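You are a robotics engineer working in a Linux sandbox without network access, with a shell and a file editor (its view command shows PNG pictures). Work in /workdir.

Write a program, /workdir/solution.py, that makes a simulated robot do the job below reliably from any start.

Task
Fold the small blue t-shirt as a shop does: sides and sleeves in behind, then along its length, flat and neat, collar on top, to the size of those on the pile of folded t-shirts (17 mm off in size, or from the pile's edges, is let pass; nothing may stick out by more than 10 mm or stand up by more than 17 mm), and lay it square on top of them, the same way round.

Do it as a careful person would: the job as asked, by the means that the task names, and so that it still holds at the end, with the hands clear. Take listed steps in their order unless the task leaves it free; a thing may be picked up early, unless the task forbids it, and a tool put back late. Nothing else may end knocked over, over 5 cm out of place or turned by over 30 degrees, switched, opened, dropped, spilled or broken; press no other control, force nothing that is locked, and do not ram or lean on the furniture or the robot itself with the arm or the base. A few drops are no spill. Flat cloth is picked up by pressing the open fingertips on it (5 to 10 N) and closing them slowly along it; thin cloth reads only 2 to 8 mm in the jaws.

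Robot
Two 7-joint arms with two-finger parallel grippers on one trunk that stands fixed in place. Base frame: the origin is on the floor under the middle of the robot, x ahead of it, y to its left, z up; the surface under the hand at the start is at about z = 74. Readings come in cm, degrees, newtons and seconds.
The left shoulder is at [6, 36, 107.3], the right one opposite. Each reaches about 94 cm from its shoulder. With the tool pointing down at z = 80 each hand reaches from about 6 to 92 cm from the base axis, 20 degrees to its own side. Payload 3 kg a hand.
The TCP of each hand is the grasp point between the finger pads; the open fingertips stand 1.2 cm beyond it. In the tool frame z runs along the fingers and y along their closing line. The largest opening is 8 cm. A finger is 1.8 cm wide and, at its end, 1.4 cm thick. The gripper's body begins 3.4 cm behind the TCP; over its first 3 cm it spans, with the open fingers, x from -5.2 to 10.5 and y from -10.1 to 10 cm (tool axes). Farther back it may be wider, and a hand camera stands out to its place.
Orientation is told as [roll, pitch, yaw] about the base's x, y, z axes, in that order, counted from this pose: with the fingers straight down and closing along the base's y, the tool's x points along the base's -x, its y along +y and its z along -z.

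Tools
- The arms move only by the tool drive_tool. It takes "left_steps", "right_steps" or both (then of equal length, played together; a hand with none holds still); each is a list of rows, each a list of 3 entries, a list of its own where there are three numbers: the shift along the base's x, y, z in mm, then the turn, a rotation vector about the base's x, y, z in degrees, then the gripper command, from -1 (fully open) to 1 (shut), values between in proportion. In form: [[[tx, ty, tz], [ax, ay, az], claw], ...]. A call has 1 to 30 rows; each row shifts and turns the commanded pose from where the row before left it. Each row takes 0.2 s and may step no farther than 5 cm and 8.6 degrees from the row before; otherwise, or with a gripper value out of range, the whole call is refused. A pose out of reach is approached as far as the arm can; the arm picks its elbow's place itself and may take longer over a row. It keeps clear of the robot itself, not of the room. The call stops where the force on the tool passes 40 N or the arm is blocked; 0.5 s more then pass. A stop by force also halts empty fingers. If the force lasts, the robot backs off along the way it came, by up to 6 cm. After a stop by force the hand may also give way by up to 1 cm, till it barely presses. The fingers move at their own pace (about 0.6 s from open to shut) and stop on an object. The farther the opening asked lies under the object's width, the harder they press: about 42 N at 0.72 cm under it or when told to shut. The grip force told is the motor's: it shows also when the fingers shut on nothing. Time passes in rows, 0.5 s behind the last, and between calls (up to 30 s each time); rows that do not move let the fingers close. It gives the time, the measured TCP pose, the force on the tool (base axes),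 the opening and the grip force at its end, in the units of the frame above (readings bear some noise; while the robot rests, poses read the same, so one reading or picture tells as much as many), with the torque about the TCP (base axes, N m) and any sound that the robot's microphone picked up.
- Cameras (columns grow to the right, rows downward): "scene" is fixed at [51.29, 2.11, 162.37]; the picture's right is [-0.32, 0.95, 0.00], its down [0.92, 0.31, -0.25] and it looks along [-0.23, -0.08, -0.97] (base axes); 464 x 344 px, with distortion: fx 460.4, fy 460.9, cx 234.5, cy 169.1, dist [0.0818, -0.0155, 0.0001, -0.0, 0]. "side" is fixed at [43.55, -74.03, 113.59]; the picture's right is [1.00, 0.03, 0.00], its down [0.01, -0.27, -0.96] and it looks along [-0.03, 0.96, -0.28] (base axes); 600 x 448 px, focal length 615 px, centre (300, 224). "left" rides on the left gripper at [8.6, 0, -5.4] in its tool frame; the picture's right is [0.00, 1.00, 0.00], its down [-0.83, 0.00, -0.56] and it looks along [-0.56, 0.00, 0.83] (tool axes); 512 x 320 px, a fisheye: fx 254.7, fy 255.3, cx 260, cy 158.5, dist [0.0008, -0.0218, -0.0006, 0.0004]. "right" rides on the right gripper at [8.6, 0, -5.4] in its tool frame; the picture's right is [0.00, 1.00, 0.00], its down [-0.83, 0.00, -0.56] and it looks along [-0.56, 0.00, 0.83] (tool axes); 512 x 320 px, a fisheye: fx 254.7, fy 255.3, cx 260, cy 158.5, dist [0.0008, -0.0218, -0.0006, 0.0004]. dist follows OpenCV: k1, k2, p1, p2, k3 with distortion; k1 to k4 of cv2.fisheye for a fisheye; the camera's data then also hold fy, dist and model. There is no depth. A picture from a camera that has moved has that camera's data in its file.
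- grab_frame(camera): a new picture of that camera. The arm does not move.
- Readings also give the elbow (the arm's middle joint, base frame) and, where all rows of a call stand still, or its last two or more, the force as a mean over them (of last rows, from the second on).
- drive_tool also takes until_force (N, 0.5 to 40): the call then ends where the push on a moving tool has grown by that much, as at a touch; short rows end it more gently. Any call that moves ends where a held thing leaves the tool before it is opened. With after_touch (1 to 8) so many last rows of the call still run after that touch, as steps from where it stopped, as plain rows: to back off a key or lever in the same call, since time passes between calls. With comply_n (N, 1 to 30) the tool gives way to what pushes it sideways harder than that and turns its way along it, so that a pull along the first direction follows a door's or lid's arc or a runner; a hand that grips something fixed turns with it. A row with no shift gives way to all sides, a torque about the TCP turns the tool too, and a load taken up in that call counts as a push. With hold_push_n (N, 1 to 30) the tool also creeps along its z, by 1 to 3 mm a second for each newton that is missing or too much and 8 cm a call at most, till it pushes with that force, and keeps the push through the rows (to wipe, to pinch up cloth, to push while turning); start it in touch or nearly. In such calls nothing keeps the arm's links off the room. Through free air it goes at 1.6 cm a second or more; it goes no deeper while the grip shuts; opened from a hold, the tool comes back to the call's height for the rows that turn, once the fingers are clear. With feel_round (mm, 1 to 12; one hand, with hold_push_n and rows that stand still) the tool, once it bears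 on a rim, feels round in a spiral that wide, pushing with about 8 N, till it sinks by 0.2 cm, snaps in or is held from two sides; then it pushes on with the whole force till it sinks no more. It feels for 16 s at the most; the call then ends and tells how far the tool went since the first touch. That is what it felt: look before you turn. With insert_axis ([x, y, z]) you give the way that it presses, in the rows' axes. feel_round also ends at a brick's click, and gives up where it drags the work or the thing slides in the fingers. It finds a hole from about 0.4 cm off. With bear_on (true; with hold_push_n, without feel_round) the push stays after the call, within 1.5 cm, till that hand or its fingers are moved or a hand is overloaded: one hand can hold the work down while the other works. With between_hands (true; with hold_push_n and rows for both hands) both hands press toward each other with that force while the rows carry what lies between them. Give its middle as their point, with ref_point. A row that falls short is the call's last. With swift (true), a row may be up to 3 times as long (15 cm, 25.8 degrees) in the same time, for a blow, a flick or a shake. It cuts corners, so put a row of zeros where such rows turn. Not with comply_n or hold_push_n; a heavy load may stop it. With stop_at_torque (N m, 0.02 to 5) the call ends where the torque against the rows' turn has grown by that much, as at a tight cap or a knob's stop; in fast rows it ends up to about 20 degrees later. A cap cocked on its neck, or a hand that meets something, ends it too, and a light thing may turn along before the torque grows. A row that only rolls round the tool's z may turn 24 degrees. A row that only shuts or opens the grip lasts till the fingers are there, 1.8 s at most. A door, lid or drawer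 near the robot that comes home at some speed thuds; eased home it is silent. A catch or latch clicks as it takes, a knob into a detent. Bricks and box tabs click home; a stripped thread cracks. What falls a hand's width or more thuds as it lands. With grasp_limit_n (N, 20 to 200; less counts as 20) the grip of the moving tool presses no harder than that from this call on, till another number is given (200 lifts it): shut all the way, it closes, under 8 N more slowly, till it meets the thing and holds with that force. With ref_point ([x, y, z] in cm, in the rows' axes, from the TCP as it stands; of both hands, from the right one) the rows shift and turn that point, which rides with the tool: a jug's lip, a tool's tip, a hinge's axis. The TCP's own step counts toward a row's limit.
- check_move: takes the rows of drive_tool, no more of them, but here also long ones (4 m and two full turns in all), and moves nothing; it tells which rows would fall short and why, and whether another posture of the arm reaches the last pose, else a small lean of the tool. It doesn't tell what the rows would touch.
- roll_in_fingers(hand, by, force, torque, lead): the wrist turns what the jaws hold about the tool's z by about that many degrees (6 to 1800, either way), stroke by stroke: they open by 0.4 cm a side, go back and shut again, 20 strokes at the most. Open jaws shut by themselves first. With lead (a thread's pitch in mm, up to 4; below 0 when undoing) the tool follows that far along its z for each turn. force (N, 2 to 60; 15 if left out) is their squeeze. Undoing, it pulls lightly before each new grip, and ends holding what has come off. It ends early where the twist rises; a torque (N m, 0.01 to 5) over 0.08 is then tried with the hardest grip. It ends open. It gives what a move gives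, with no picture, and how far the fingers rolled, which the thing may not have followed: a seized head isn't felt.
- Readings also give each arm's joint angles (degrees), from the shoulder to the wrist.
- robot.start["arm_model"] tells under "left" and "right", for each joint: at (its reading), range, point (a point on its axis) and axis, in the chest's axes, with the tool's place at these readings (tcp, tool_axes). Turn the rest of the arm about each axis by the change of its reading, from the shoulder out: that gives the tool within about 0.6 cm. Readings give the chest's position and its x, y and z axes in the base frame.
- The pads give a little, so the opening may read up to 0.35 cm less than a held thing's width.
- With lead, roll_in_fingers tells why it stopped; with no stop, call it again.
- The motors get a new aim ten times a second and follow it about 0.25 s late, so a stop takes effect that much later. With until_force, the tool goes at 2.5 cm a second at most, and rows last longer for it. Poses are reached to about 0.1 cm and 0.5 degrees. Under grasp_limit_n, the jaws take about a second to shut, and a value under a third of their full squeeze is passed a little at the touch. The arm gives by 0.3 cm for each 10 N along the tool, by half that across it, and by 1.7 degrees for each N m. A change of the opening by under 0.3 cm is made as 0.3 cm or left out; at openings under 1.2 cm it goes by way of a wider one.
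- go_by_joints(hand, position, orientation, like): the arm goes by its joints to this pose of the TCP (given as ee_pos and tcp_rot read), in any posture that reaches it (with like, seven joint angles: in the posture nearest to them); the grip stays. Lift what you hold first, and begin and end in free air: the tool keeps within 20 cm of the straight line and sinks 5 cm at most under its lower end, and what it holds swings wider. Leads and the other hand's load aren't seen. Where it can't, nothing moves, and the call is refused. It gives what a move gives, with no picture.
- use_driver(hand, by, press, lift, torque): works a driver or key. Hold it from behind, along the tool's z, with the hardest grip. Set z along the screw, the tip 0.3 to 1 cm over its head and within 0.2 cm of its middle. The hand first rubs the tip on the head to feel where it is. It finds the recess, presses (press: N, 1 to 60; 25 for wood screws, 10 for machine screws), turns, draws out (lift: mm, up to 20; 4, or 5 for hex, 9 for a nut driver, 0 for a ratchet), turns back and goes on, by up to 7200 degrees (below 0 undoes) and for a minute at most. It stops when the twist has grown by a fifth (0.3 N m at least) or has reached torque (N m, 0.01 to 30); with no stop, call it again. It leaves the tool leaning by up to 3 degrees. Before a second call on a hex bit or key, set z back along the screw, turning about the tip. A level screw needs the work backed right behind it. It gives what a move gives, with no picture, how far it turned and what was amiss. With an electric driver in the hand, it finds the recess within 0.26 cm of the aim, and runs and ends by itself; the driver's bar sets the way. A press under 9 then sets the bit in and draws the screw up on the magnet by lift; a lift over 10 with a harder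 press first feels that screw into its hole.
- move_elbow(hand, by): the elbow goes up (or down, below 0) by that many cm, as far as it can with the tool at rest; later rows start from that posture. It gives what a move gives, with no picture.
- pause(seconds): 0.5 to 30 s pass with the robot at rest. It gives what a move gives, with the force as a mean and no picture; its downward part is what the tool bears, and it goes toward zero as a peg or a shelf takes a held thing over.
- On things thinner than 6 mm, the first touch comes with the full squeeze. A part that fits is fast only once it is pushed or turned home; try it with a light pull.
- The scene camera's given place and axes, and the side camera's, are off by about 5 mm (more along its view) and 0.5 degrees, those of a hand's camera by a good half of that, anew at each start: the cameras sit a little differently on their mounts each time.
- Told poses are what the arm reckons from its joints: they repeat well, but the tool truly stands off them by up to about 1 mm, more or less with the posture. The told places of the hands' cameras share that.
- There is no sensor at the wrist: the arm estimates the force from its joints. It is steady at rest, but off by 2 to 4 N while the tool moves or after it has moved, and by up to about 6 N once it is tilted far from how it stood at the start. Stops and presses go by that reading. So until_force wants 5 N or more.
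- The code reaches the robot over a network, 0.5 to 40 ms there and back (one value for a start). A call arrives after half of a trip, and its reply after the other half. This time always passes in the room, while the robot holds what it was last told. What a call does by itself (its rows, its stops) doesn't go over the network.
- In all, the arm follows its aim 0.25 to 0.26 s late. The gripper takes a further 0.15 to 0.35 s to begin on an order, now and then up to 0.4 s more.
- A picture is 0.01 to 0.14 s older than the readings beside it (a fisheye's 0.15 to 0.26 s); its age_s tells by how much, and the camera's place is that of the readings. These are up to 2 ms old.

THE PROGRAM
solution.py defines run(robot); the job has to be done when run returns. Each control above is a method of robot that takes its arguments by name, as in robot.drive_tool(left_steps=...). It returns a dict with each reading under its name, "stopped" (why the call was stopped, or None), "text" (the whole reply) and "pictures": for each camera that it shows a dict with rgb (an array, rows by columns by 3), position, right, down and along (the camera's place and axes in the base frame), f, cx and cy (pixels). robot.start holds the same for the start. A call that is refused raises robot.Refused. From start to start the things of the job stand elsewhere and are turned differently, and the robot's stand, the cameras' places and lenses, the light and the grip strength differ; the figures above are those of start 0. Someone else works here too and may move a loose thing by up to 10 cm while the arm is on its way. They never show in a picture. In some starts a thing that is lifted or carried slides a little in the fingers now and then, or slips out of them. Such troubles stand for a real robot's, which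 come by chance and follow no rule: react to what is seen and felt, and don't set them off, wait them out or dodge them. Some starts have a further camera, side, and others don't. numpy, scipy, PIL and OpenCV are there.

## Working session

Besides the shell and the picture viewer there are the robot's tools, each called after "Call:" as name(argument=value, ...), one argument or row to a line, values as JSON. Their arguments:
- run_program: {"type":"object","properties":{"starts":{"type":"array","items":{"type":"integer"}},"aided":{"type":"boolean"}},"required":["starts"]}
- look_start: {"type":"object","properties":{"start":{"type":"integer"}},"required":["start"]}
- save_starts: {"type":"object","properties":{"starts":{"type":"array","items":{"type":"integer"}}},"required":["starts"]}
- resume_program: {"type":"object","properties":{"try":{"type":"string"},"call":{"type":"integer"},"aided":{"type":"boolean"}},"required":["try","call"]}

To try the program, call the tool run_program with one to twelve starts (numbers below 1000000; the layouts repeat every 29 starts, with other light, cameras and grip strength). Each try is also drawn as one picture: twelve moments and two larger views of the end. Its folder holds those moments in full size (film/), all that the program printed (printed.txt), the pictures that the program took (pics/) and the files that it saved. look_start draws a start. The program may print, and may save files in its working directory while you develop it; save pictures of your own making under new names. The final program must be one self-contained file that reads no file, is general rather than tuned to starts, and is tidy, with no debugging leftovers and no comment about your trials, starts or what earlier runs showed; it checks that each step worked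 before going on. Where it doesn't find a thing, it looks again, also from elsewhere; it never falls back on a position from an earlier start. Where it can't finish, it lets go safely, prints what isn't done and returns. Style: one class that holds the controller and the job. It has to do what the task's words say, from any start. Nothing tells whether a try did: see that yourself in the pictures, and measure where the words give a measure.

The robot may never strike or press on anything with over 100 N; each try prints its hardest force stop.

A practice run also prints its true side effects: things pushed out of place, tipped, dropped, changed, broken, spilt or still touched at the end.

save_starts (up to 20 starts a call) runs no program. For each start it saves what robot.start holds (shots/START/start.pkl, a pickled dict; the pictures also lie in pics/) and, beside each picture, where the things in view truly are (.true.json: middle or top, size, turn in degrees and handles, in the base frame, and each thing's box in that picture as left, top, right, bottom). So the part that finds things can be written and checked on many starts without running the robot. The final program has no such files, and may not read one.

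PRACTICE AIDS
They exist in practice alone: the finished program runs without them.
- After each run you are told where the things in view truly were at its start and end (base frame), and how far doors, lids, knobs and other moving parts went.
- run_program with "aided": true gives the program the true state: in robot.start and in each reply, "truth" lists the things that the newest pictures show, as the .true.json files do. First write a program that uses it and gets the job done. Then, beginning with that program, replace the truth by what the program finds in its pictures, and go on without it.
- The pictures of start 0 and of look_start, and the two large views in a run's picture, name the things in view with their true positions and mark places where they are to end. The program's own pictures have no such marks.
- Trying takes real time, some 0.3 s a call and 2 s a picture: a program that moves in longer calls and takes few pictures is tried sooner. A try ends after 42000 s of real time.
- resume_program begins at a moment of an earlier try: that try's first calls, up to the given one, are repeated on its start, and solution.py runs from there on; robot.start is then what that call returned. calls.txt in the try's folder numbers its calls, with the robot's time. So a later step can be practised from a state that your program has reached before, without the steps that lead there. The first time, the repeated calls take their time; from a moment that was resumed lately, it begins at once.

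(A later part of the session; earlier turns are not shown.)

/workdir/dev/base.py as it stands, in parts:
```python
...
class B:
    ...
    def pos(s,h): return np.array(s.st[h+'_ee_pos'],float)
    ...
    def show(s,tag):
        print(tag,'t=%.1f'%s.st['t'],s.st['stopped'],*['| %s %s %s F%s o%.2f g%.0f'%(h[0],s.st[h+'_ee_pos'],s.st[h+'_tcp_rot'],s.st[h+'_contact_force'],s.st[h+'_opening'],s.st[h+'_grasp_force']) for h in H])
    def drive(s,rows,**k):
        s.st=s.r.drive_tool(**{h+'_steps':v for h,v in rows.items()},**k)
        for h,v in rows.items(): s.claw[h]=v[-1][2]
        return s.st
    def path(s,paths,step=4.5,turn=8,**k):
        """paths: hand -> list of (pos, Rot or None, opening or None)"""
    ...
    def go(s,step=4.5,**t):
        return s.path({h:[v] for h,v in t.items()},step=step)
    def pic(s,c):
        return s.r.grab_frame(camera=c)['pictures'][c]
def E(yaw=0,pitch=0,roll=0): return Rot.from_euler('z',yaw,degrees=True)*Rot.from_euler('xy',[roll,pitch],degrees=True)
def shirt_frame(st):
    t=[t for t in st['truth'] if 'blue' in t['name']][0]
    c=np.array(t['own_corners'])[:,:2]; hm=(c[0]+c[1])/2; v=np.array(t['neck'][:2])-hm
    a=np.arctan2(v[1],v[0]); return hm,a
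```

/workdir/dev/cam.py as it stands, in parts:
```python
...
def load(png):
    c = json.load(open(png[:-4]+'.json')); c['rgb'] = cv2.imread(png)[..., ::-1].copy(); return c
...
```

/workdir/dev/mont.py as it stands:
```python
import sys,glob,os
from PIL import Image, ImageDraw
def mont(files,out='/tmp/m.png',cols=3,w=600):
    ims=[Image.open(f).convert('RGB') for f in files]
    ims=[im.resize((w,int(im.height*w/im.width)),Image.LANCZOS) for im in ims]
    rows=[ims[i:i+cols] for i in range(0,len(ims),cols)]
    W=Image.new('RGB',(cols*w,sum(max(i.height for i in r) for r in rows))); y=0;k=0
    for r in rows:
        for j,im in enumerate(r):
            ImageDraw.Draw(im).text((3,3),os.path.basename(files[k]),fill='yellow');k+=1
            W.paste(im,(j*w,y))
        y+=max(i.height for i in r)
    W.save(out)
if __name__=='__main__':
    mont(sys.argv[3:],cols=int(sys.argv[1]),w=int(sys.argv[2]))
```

View /tmp/m.png

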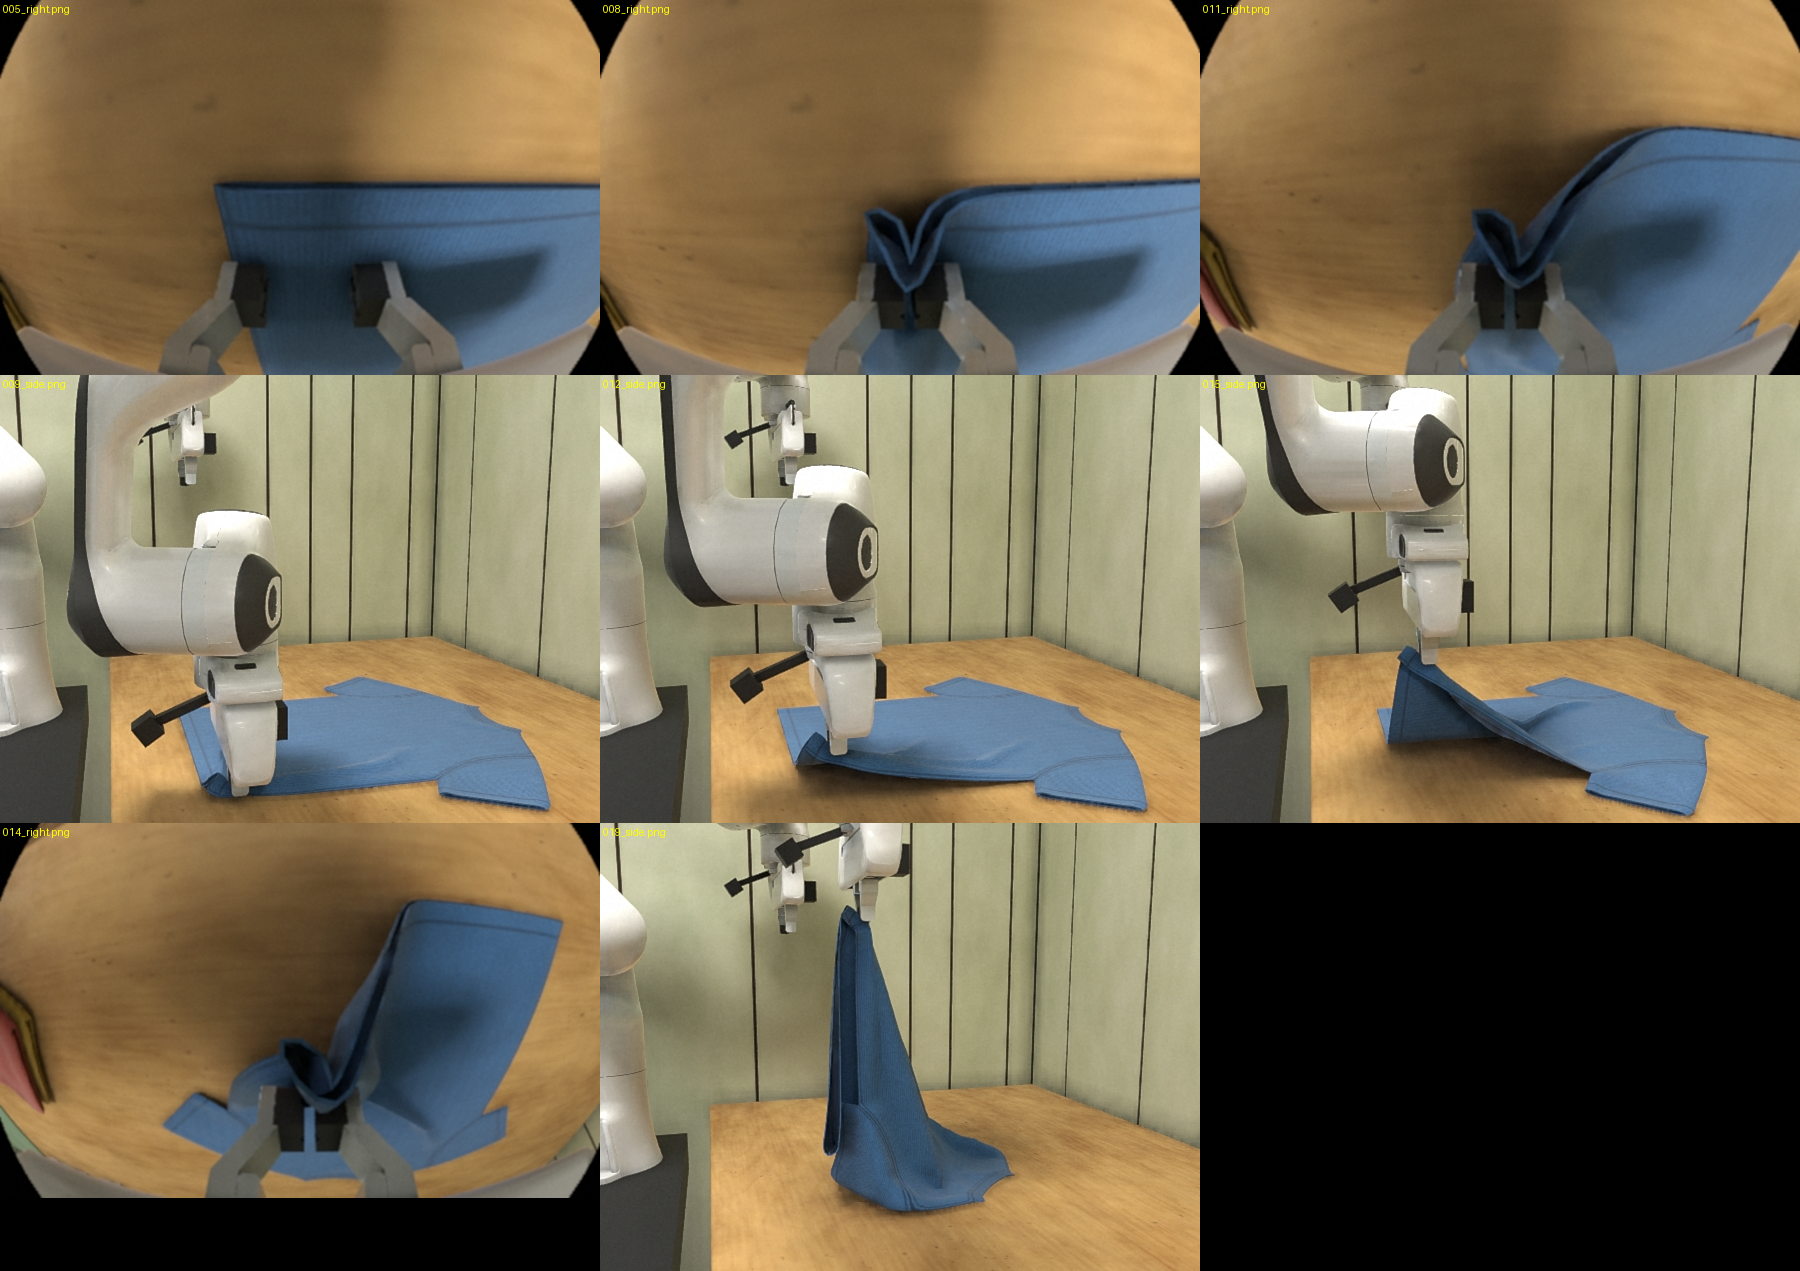

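```bash
cd /workdir
cat >> dev/base.py <<'E'
def variant(st,table):
    c=[t for t in st['truth'] if 'blue' in t['name']][0]['centre']
    return int(np.argmin([np.hypot(c[0]-x,c[1]-y) for x,y in table]))
def cl(o): return float(np.clip(1-o/4,-1,1))
def pinch(b,shift,o,push=7,n=4,wait=3):
    rows={}
    for h,sv in shift.items():
        sv=np.r_[sv,0]*10
        rows[h]=[[[0,0,0],[0,0,0],cl(o)]]*wait+[[(sv/n).tolist(),[0,0,0],cl(o*(1-(i+1)/n))] for i in range(n)]+[[[0,0,0],[0,0,0],1]]*1
    b.drive(rows,hold_push_n=push)
def blue(st): return [t for t in st.get('truth',[]) if 'blue' in t['name']]
E
cat > dev/e2.py <<'E'
import os
def run(robot):
    b=B(robot); t0=time.time()
    V=variant(robot.start,[(53,14.8),(54.4,3),(57.1,8.5),(58.5,1)])
    print(os.getcwd(),V,t0)
    hm,a=shirt_frame(robot.start)
    u=np.array([np.cos(a),np.sin(a)]); v=np.array([-u[1],u[0]]); A=np.degrees(a)
    s=-1; far,near='right','left'
    P=lambda l,w,z: np.r_[hm+l*u+s*w*v,z]
    wf=9.2
    o=[2.4,3.0,2.6,2.4][V]
    edge={near:(1.8,16.65),far:(32.5,25.0)}
    R0={h:E(A) for h in H}; R1=dict(R0)
    if V in (0,3): g={h:(l,w-0.7-o/2) for h,(l,w) in edge.items()}; sh={h:-s*v*o/2 for h in H}
    if V==1:
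        g={h:(l,w+0.3-o/2) for h,(l,w) in edge.items()}; sh={h:-s*v*o/2 for h in H}; R0={h:E(A,roll=4) for h in H}
    if V==2:
        g={near:(2.3,15.5),far:(31.5,22.6)}; sh={near:u*o/2,far:-u*0.4}
        R0={near:E(A+90),far:E(A+90)}; R1=dict(R0)
    if V==3: R1={h:E(A,roll=-25) for h in H}
    b.path({h:[(P(*g[h],92),R0[h],o),(P(*g[h],77),None,None),(P(*g[h],76.1),None,None)] for h in H}); b.show('above')
    pinch(b,sh,o); b.show('pinch')
    b.pic('right');b.pic('left')
    lw={h:((b.pos(h)[:2]-hm)@u,s*(b.pos(h)[:2]-hm)@v) for h in H}
    from scipy.spatial.transform import Slerp
    def arc(ths):
        return {h:[(P(lw[h][0],wf+(lw[h][1]-wf)*np.cos(t),75.5+0.85*(lw[h][1]-wf)*np.sin(t)+(1.2 if V!=3 else 2.0)*t/np.pi),Slerp([0,1],Rot.concatenate([R0[h],R1[h]]))(t/np.pi),None) for t in np.radians(ths)] for h in H}
    b.path(arc(np.linspace(15,180,12))); b.show('over')
    b.pic('right');b.pic('left');b.pic('side')
    p={h:b.pos(h) for h in H}; d=np.r_[-s*v,0]; z=np.array([0,0,1.])
    b.path({h:[(p[h]+0.3*d,None,4),(p[h]+0.6*d,None,4),(p[h]+1*d+0.3*z,None,4),(p[h]+2*d+z,None,4),(p[h]+4*d+4*z,None,4),(p[h]+4*d+8*z,None,4)] for h in H}); b.show('open')
    b.pic('right');b.pic('left');b.pic('side')
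    b.go(left=(P(8,-22,100),E(A),None),right=(P(15,18,105),E(A),None)); b.show('away')
    b.pic('right');b.pic('left');b.pic('side');b.pic('scene')
    print(time.time()-t0)
E
cat dev/base.py dev/e2.py > solution.py
```

```text
(no output)
```

Call:
run_program(
  starts=[1,4,18,26],
  aided=true,
)

```text
start 1: the program ran to its end; ended at 14 s after 17 calls; force stops 0; side effects: none; picture: runs/005_start1/film.png
truly, at the start (base frame, cm): small blue t-shirt middle [53.0, 14.8, 74.2], its own corners (two of the hem, then the upper outer ends) [[29.2, -0.9, 74.2], [30.6, 32.4, 74.2], [65.6, 39.5, 74.3], [63.4, -10.9, 74.3]], the middle of its top edge [73.3, 13.9, 74.2], 100% lying open; folded red t-shirt middle [42.2, -36.5, 77.1], turned -119.0 degrees; folded yellow t-shirt middle [42.0, -35.7, 75.0], turned -121.0 degrees
truly, at the end (base frame, cm): small blue t-shirt middle [52.4, 15.5, 74.4], its own corners (two of the hem, then the upper outer ends) [[29.6, 10.2, 75.2], [30.6, 32.8, 74.2], [65.8, 39.2, 74.2], [59.5, -8.3, 74.3]], the middle of its top edge [72.7, 13.3, 74.2], 94% lying open; folded red t-shirt middle [42.2, -36.5, 77.1], turned -119.0 degrees; folded yellow t-shirt middle [42.0, -35.7, 75.0], turned -121.0 degrees
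/workdir/runs/005_start1 0 1798568585.8387625
above t=3.8 None | l [31.02, 0.89, 76.1] [-0.1, 0.1, -2.2] F[-1.4, -1.4, -0.6] o2.42 g0 | r [61.34, -8.68, 76.04] [0.0, 0.0, -2.6] F[-1.1, 0.5, -1.2] o2.42 g0
pinch t=5.9 None | l [31.15, 2.0, 75.49] [-0.3, -0.3, -2.5] F[0.0, -3.0, 8.2] o0.21 g32 | r [61.47, -7.48, 75.47] [0.1, -0.4, -2.4] F[-0.9, -2.7, 5.2] o0.00 g24
over t=9.0 None | l [31.45, 11.1, 76.34] [0.1, 0.4, -2.5] F[-0.3, -0.5, -1.1] o0.21 g31 | r [62.43, 17.83, 76.28] [-0.2, 0.3, -2.4] F[-2.2, -0.6, -2.0] o0.00 g25
open t=10.7 None | l [31.66, 15.15, 80.36] [0.1, 0.4, -2.6] F[-0.3, -1.9, -0.8] o4.00 g0 | r [62.42, 21.04, 79.4] [-0.1, 0.3, -2.3] F[-1.8, 0.8, 0.1] o4.00 g0
away t=13.7 None | l [38.87, 37.34, 100.05] [0.3, -0.1, -2.4] F[0.0, -1.2, -1.1] o4.00 g0 | r [44.12, -2.99, 104.91] [0.0, 0.2, -2.4] F[-0.5, 0.3, -0.2] o4.00 g0
243.67171335220337

start 4: the program ran to its end; ended at 14 s after 17 calls; force stops 0; side effects: none; picture: runs/005_start4/film.png
truly, at the start (base frame, cm): small blue t-shirt middle [54.4, 3.0, 74.2], its own corners (two of the hem, then the upper outer ends) [[30.7, -12.9, 74.2], [31.9, 20.4, 74.2], [66.8, 27.8, 74.3], [65.0, -22.7, 74.3]], the middle of its top edge [74.7, 2.2, 74.2], 100% lying open; folded red t-shirt middle [50.8, -43.1, 77.1], turned -100.0 degrees; folded yellow t-shirt middle [50.6, -43.2, 75.0], turned -103.0 degrees
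truly, at the end (base frame, cm): small blue t-shirt middle [54.3, 6.2, 74.5], its own corners (two of the hem, then the upper outer ends) [[31.0, 0.9, 75.9], [31.6, 20.0, 74.2], [66.5, 27.6, 74.2], [62.9, 5.2, 76.2]], the middle of its top edge [74.4, 2.0, 74.2], 77% lying open; folded red t-shirt middle [50.8, -43.1, 77.1], turned -100.0 degrees; folded yellow t-shirt middle [50.6, -43.2, 75.0], turned -103.0 degrees
/workdir/runs/005_start4 1 1798568588.9217615
above t=3.7 None | l [32.46, -11.76, 76.11] [4.1, -0.1, -1.9] F[1.2, 0.9, 0.7] o2.95 g0 | r [62.87, -21.11, 76.05] [3.8, -0.1, -1.9] F[1.1, 0.2, 0.1] o2.97 g0
pinch t=5.9 None | l [32.62, -10.35, 75.42] [4.1, -0.2, -2.3] F[0.6, -1.0, 5.6] o0.38 g36 | r [62.97, -19.71, 75.45] [3.8, -0.4, -1.7] F[0.2, -0.7, 6.1] o0.24 g8
over t=8.8 None | l [32.87, -0.57, 76.44] [0.0, 0.2, -1.9] F[-0.7, 0.2, 1.4] o0.38 g36 | r [63.95, 6.64, 76.53] [0.0, 0.3, -2.4] F[0.1, -0.1, 0.1] o0.24 g9
open t=11.4 None | l [33.06, 3.49, 84.35] [0.0, 0.2, -1.9] F[-0.3, 0.4, -0.3] o3.98 g0 | r [64.04, 10.55, 84.32] [0.0, 0.4, -2.4] F[0.8, 1.2, 0.2] o4.04 g0
away t=14.0 None | l [40.04, 25.42, 100.06] [-0.1, 0.2, -1.9] F[-0.6, 0.2, 0.8] o3.98 g0 | r [45.64, -14.73, 105.02] [0.3, -0.1, -2.3] F[0.7, 1.0, -0.9] o4.04 g0
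261.9081518650055

start 18: the program ran to its end; ended at 16 s after 17 calls; force stops 0; side effects: none; picture: runs/005_start18/film.png
truly, at the start (base frame, cm): small blue t-shirt middle [57.1, 8.5, 74.2], its own corners (two of the hem, then the upper outer ends) [[34.1, -8.3, 74.2], [33.9, 25.0, 74.2], [68.4, 33.8, 74.3], [68.8, -16.7, 74.3]], the middle of its top edge [77.4, 8.6, 74.2], 100% lying open; folded red t-shirt middle [59.5, -39.7, 77.1], turned -104.0 degrees; folded yellow t-shirt middle [59.3, -39.5, 75.0], turned -107.0 degrees
truly, at the end (base frame, cm): small blue t-shirt middle [56.9, 13.1, 74.5], its own corners (two of the hem, then the upper outer ends) [[35.8, 5.2, 75.4], [33.8, 24.6, 74.2], [68.5, 33.4, 74.2], [66.0, 10.6, 75.6]], the middle of its top edge [77.1, 8.1, 74.2], 69% lying open; folded red t-shirt middle [59.5, -39.7, 77.1], turned -104.0 degrees; folded yellow t-shirt middle [59.3, -39.5, 75.0], turned -107.0 degrees
/workdir/runs/005_start18 2 1798568588.9510417
above t=5.5 None | l [36.35, -7.17, 76.04] [0.1, -0.2, 90.1] F[2.1, 0.5, -0.7] o2.56 g0 | r [65.53, -14.04, 76.11] [0.0, 0.1, 90.3] F[0.3, -0.3, 0.2] o2.62 g0
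pinch t=7.6 None | l [37.63, -7.14, 75.47] [0.1, -0.2, 90.5] F[0.0, 1.4, 6.7] o0.32 g37 | r [65.3, -13.99, 75.48] [-0.3, 0.0, 90.2] F[0.2, -0.1, 7.2] o0.32 g34
over t=10.7 None | l [37.61, 5.49, 76.52] [-0.2, 0.1, 90.1] F[-1.2, 0.0, 1.5] o0.30 g37 | r [64.99, 12.69, 76.36] [0.2, 0.1, 90.7] F[-0.3, 1.0, 0.6] o0.32 g34
open t=12.7 None | l [37.51, 9.51, 84.48] [-0.2, 0.1, 90.1] F[1.3, 0.2, -0.4] o4.00 g0 | r [64.94, 16.62, 84.33] [0.2, 0.1, 90.7] F[0.9, 0.4, -0.7] o4.00 g0
away t=15.9 None | l [41.82, 30.41, 99.93] [0.0, 0.1, 0.3] F[0.8, -0.3, 0.0] o4.00 g0 | r [49.09, -9.57, 105.0] [0.2, -0.1, 0.0] F[0.7, -0.4, -1.1] o4.00 g0
273.8507561683655

start 26: the program ran to its end; ended at 14 s after 17 calls; force stops 0; side effects: none; picture: runs/005_start26/film.png
truly, at the start (base frame, cm): small blue t-shirt middle [58.5, 1.0, 74.2], its own corners (two of the hem, then the upper outer ends) [[35.1, -15.3, 74.2], [35.6, 17.9, 74.2], [70.4, 26.0, 74.3], [69.6, -24.4, 74.3]], the middle of its top edge [78.8, 0.7, 74.2], 100% lying open; folded red t-shirt middle [57.0, -43.8, 77.1], turned -92.0 degrees; folded yellow t-shirt middle [56.8, -43.7, 75.0], turned -95.0 degrees
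truly, at the end (base frame, cm): small blue t-shirt middle [58.0, 1.5, 74.4], its own corners (two of the hem, then the upper outer ends) [[34.9, -4.8, 75.8], [35.5, 17.7, 74.2], [70.4, 25.7, 74.2], [66.0, -22.1, 74.3]], the middle of its top edge [78.3, 0.1, 74.2], 95% lying open; folded red t-shirt middle [57.0, -43.8, 77.1], turned -92.0 degrees; folded yellow t-shirt middle [56.8, -43.7, 75.0], turned -95.0 degrees
/workdir/runs/005_start26 3 1798568588.8913639
above t=3.4 None | l [36.89, -13.41, 76.07] [0.0, 0.0, -0.6] F[-0.2, -1.2, 0.3] o2.38 g0 | r [67.56, -22.19, 76.09] [-0.1, 0.0, -0.7] F[0.6, 0.7, 1.7] o2.36 g0
pinch t=6.0 None | l [36.98, -12.45, 75.48] [-0.2, 0.0, -0.7] F[-2.0, -2.4, 7.0] o0.19 g44 | r [67.65, -21.08, 75.48] [-0.2, -0.3, -0.8] F[-0.1, -4.1, 6.1] o0.00 g34
over t=9.1 None | l [37.04, -3.26, 77.16] [-24.5, -0.2, -1.0] F[-0.5, -2.3, 0.5] o0.18 g44 | r [67.88, 4.33, 77.31] [-24.5, 0.3, -0.9] F[-0.7, -1.8, -0.7] o0.00 g34
open t=10.4 None | l [36.99, -1.21, 78.13] [-24.7, -0.1, -1.0] F[0.4, -4.0, 0.2] o3.98 g0 | r [67.86, 5.57, 77.79] [-24.5, 0.3, -0.9] F[0.0, -0.6, -1.1] o4.00 g0
away t=14.3 stopped in row 9 (left hand): the arm was blocked (forearm on something outside); the commanded pose is now the measured one | l [42.47, 18.74, 95.94] [-4.6, -0.2, -1.0] F[0.5, -0.5, 0.3] o3.98 g0 | r [53.28, -12.91, 100.07] [-4.3, -0.4, -0.8] F[-0.9, 0.4, 0.1] o4.00 g0
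257.897732257843
```

```bash
ls /workdir/runs
```

```text
002_start1
004_start1
005_start1
005_start18
005_start26
005_start4
```

```bash
cd /workdir/runs; ls 005_start4/pics/*.png | xargs -n1 basename | tr '\n' ' '; python3 /workdir/dev/mont.py 4 480 $(for s in 1 4 18 26; do ls 005_start$s/pics/*.png | grep -v /000 | sed -n '1,4p'; done); cp /tmp/m.png /tmp/m1.png;  python3 /workdir/dev/mont.py 4 480 $(for s in 1 4 18 26; do ls 005_start$s/pics/*.png | grep -v /000 | sed -n '5p;9p;11p;12p'; done)
```

```text
000_left.png 000_right.png 000_scene.png 000_side.png 004_right.png 005_left.png 007_right.png 008_left.png 009_side.png 012_right.png 013_left.png 014_side.png 016_right.png 017_left.png 018_side.png 019_scene.png 
```

View /tmp/m1.png

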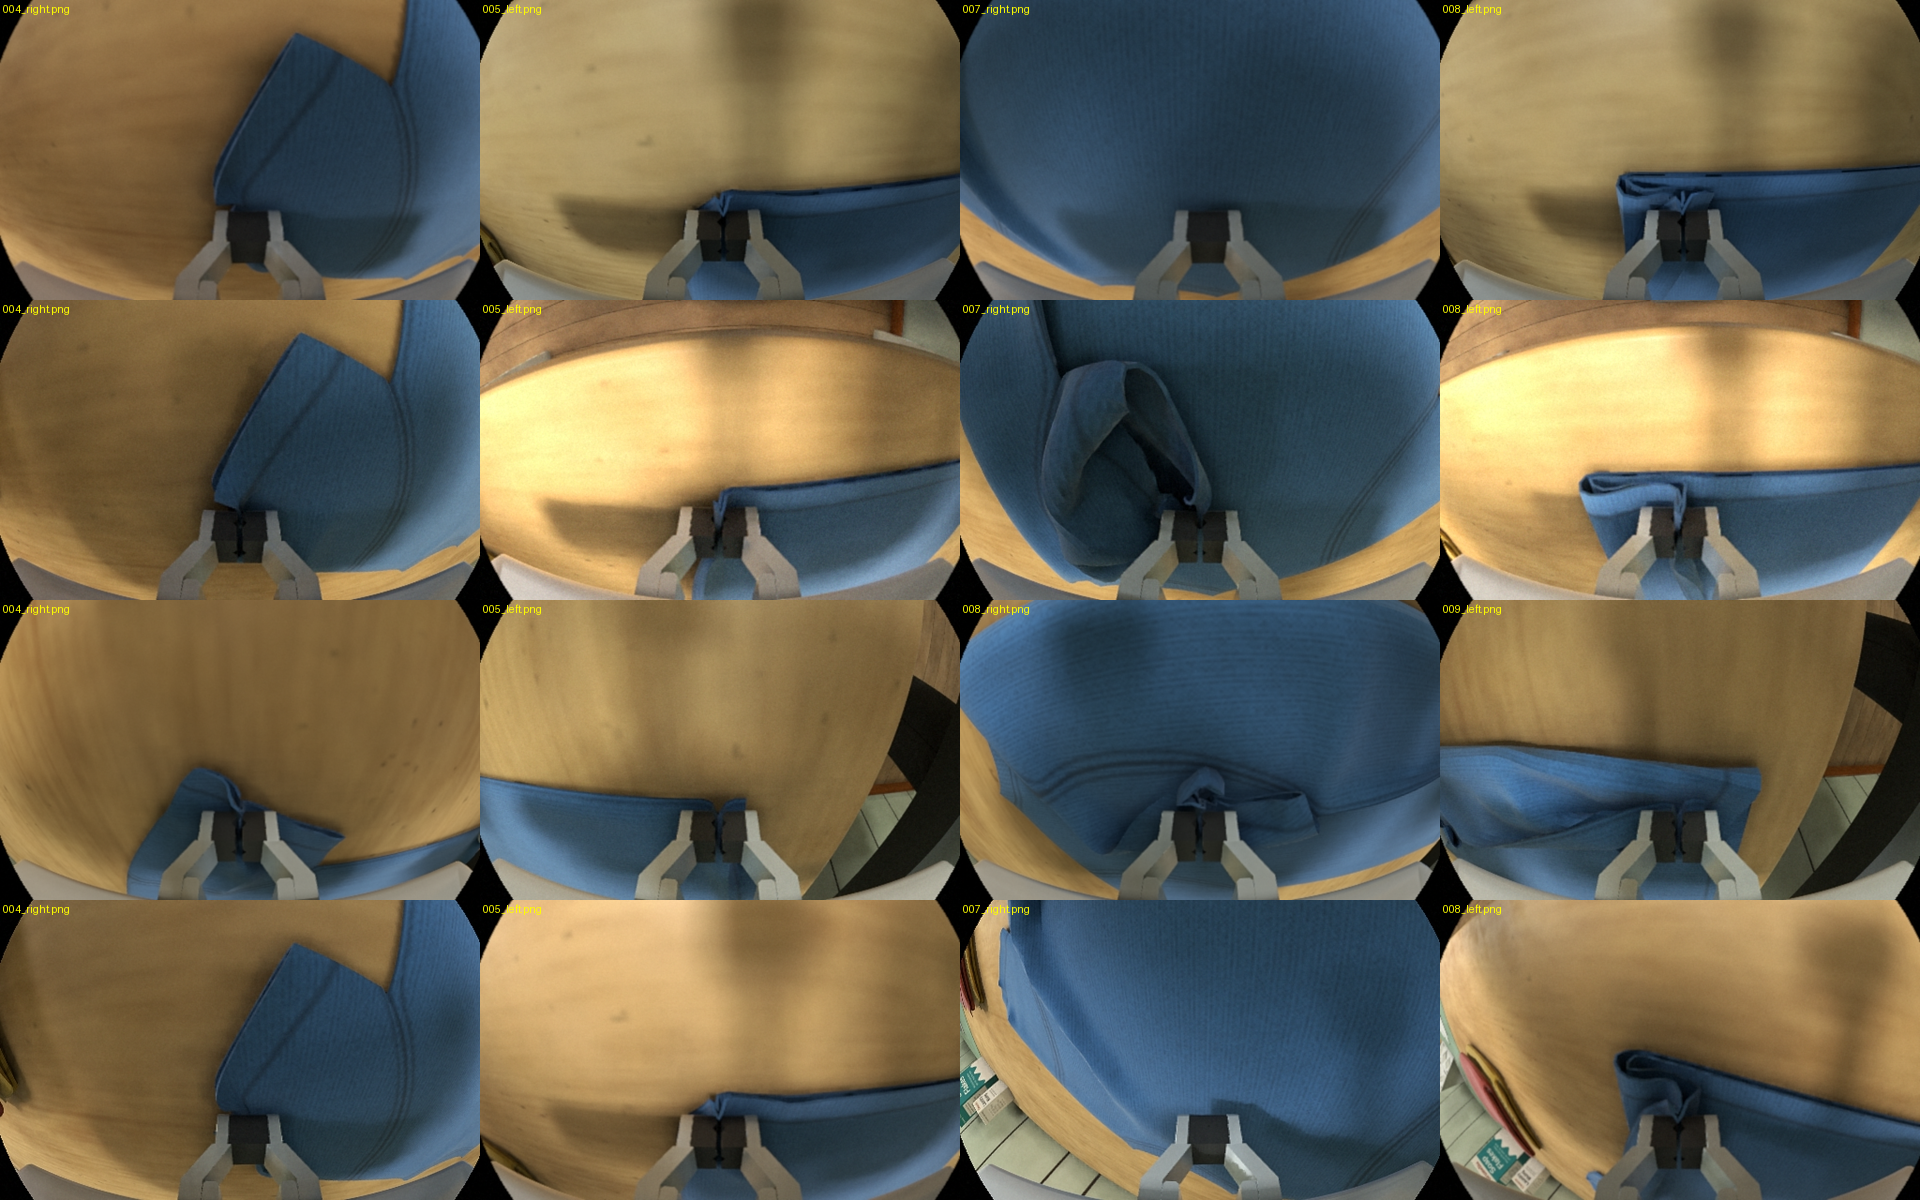

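View /tmp/m.png

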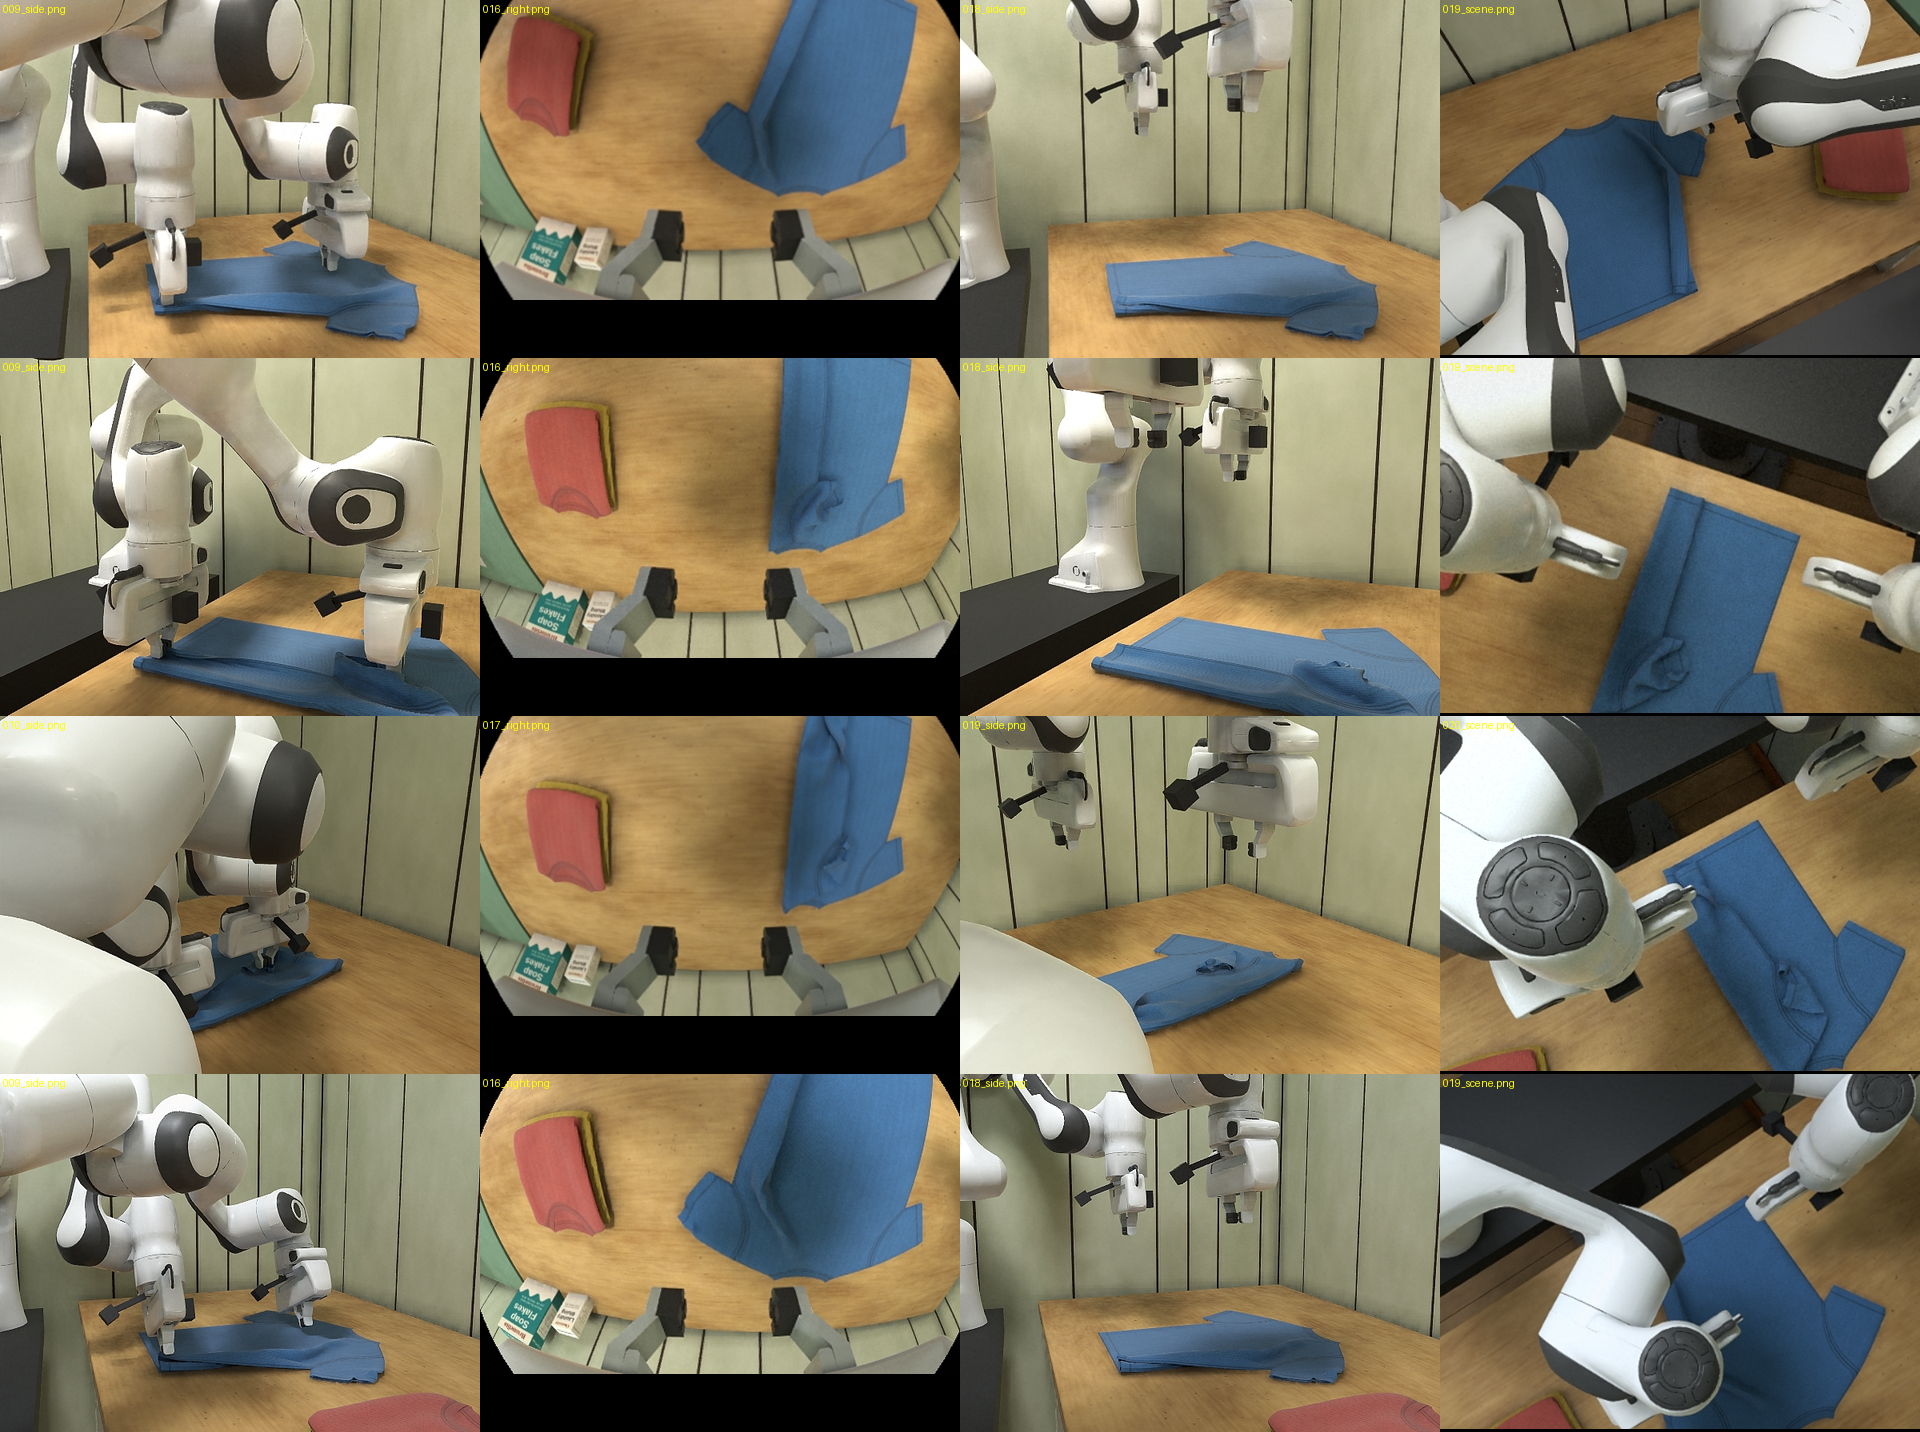

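```bash
cd /workdir/runs; python3 /workdir/dev/mont.py 3 620 005_start4/pics/01[23]_*.png 005_start4/pics/018_side.png 005_start18/pics/01[34]_*.png 005_start1/pics/013_left.png 005_start26/film/1[01]*.png 005_start26/pics/017_left.png; cat 005_start26/calls.txt | tr '\n' ';'; python3 -c "
import pickle
for s in range(29):
    d=pickle.load(open(f'/workdir/shots/{s}/start.pkl','rb')); print(s,{k:v['position'].round().tolist() for k,v in d['pictures'].items() if k in('side','scene')})"
```

```text
1 3.4 s drive_tool;2 6.0 s drive_tool;3 6.0 s grab_frame;4 6.0 s grab_frame;5 9.1 s drive_tool;6 9.1 s grab_frame;7 9.1 s grab_frame;8 9.1 s grab_frame;9 10.4 s drive_tool;10 10.4 s grab_frame;11 10.4 s grab_frame;12 10.4 s grab_frame;13 14.3 s drive_tool;14 14.3 s grab_frame;15 14.4 s grab_frame;16 14.4 s grab_frame;17 14.4 s grab_frame;0 {'scene': [51.0, 2.0, 162.0], 'side': [44.0, -74.0, 114.0]}
1 {'scene': [10.0, 20.0, 164.0], 'side': [21.0, -61.0, 104.0]}
2 {'scene': [14.0, -22.0, 157.0], 'side': [84.0, 30.0, 115.0]}
3 {'scene': [25.0, 19.0, 163.0], 'side': [18.0, -58.0, 104.0]}
4 {'scene': [44.0, 2.0, 162.0], 'side': [71.0, -57.0, 103.0]}
5 {'scene': [17.0, 17.0, 159.0], 'side': [23.0, -59.0, 115.0]}
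6 {'scene': [33.0, 24.0, 170.0], 'side': [55.0, -69.0, 124.0]}
7 {'scene': [36.0, -3.0, 165.0], 'side': [93.0, -81.0, 123.0]}
8 {'scene': [30.0, -2.0, 163.0], 'side': [81.0, -54.0, 111.0]}
9 {'scene': [34.0, -25.0, 167.0], 'side': [13.0, -74.0, 119.0]}
10 {'scene': [68.0, 13.0, 170.0], 'side': [17.0, -65.0, 120.0]}
11 {'scene': [18.0, 18.0, 163.0], 'side': [81.0, -60.0, 102.0]}
12 {'scene': [17.0, 17.0, 162.0], 'side': [25.0, -51.0, 116.0]}
13 {'scene': [12.0, 16.0, 165.0], 'side': [12.0, -53.0, 119.0]}
14 {'scene': [18.0, -14.0, 162.0], 'side': [21.0, -81.0, 110.0]}
15 {'scene': [19.0, -23.0, 164.0], 'side': [21.0, -73.0, 119.0]}
16 {'scene': [23.0, -0.0, 166.0], 'side': [80.0, -73.0, 112.0]}
17 {'scene': [27.0, -20.0, 161.0], 'side': [7.0, -60.0, 118.0]}
18 {'scene': [59.0, -6.0, 160.0], 'side': [9.0, -55.0, 117.0]}
19 {'scene': [43.0, 6.0, 166.0], 'side': [23.0, -59.0, 112.0]}
20 {'scene': [19.0, 14.0, 161.0], 'side': [26.0, -73.0, 117.0]}
21 {'scene': [22.0, 19.0, 166.0], 'side': [19.0, -68.0, 117.0]}
22 {'scene': [60.0, 20.0, 162.0], 'side': [18.0, -63.0, 121.0]}
23 {'scene': [24.0, -21.0, 164.0], 'side': [33.0, -79.0, 103.0]}
24 {'scene': [49.0, 15.0, 167.0], 'side': [55.0, -61.0, 117.0]}
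25 {'scene': [23.0, 16.0, 167.0], 'side': [35.0, -78.0, 106.0]}
26 {'scene': [51.0, -9.0, 169.0], 'side': [20.0, -84.0, 104.0]}
27 {'scene': [32.0, -6.0, 156.0], 'side': [93.0, 55.0, 106.0]}
28 {'scene': [49.0, -3.0, 167.0], 'side': [24.0, -70.0, 107.0]}Traceback (most recent call last):
  File "/workdir/dev/mont.py", line 15, in <module>
    mont(sys.argv[3:],cols=int(sys.argv[1]),w=int(sys.argv[2]))
    ~~~~^^^^^^^^^^^^^^^^^^^^^^^^^^^^^^^^^^^^^^^^^^^^^^^^^^^^^^^
  File "/workdir/dev/mont.py", line 4, in mont
    ims=[Image.open(f).convert('RGB') for f in files]
         ~~~~~~~~~~^^^
    fp = builtins.open(filename, "rb")
FileNotFoundError: [Errno 2] No such file or directory: '005_start1/pics/013_left.png'
```

View /tmp/m.png

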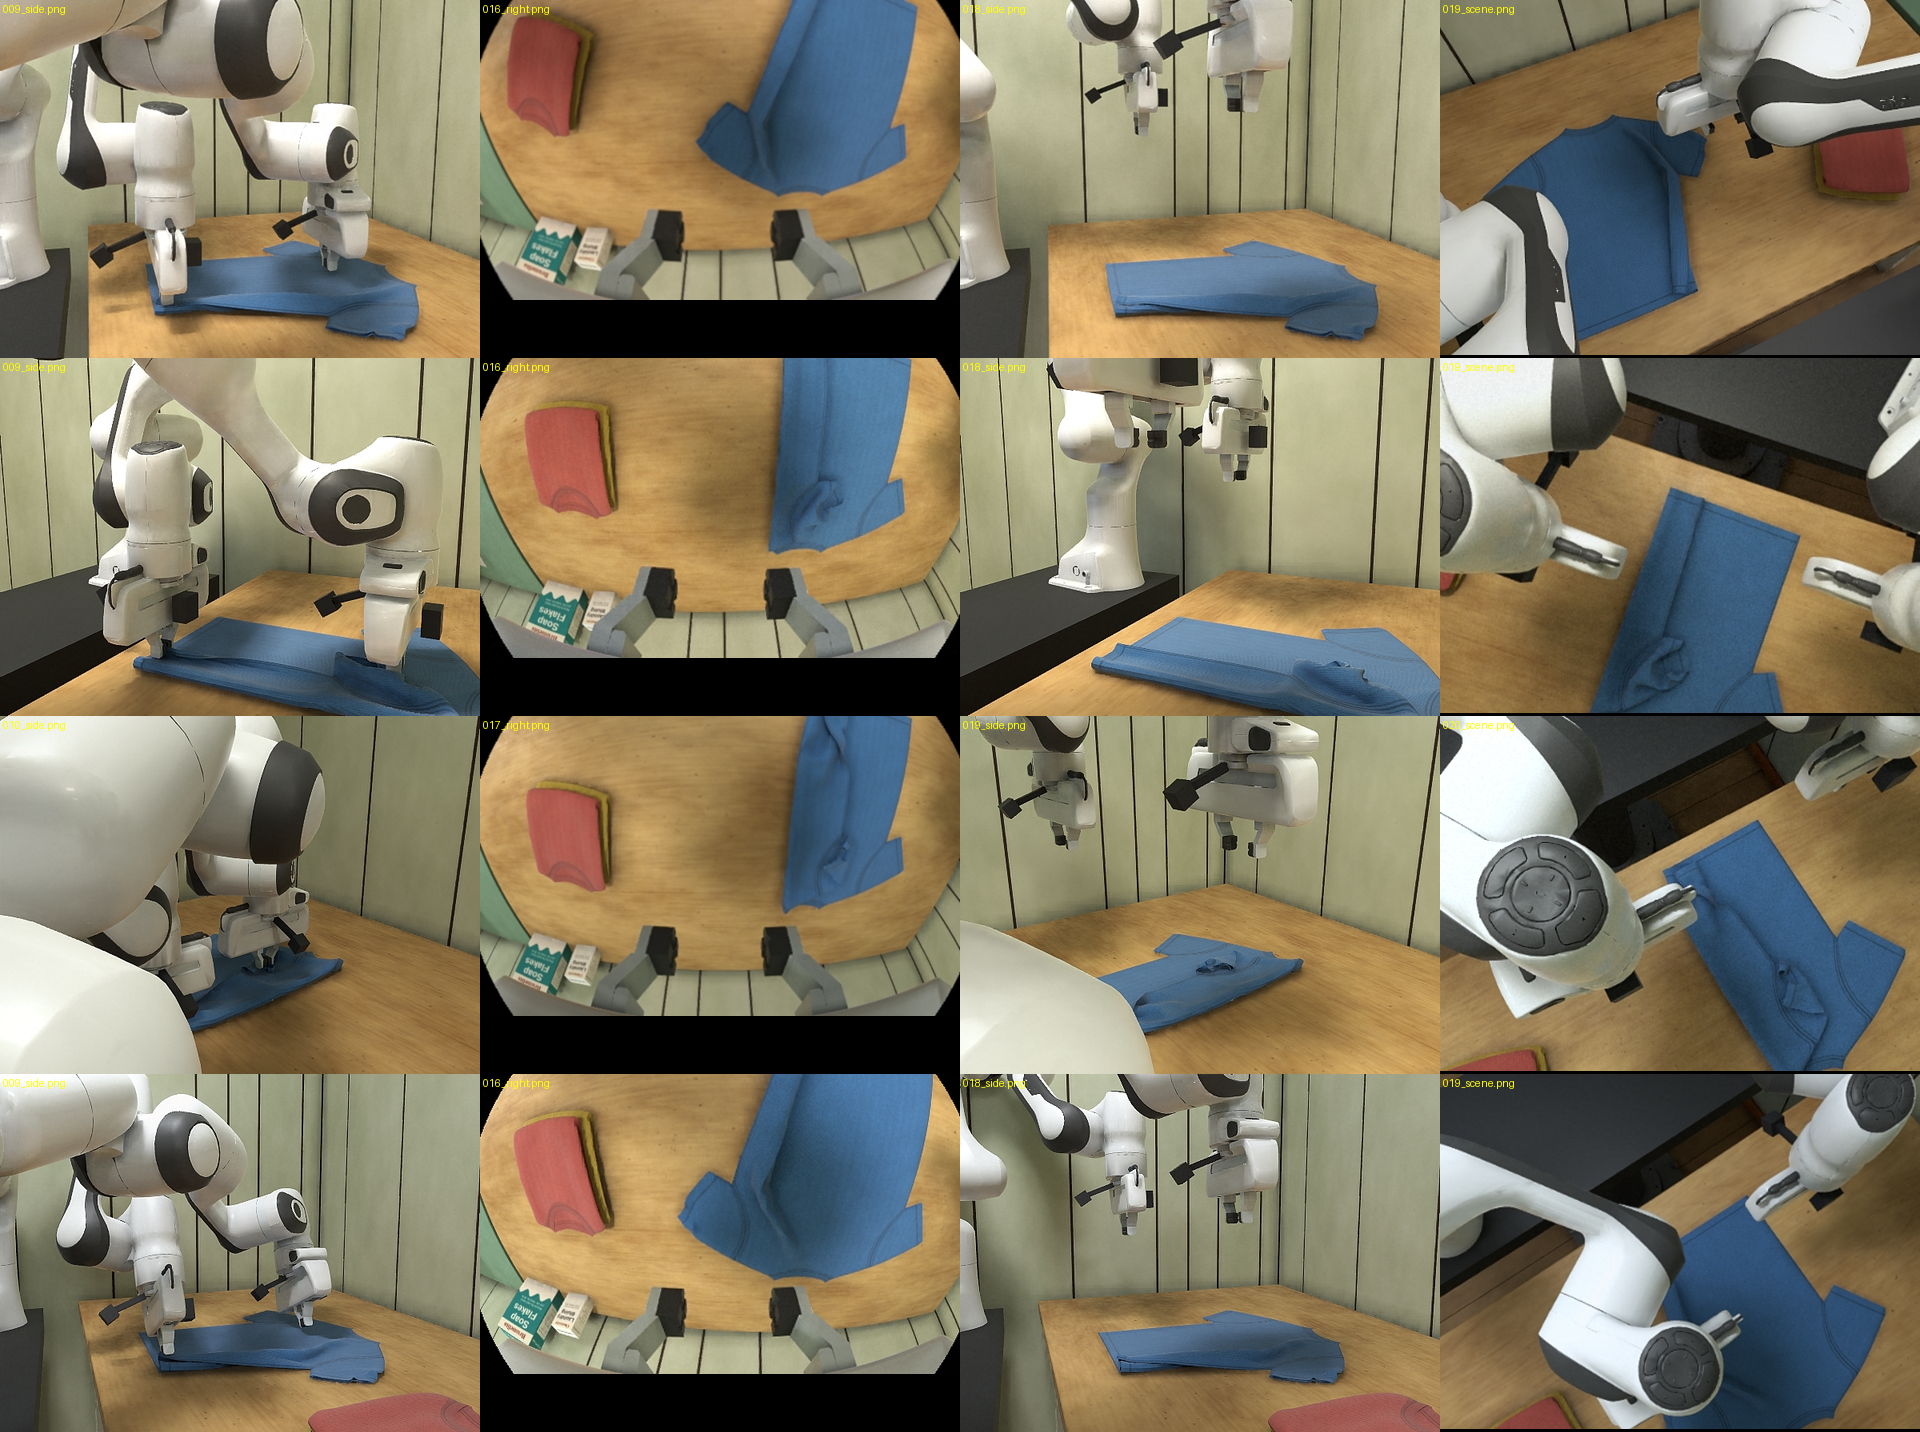

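```bash
cd /workdir/runs; python3 /workdir/dev/mont.py 3 560 005_start4/pics/01[23]_*.png 005_start4/pics/018_side.png 005_start18/pics/01[23]_*.png 005_start26/film/11*.png
```

```text
(no output)
```

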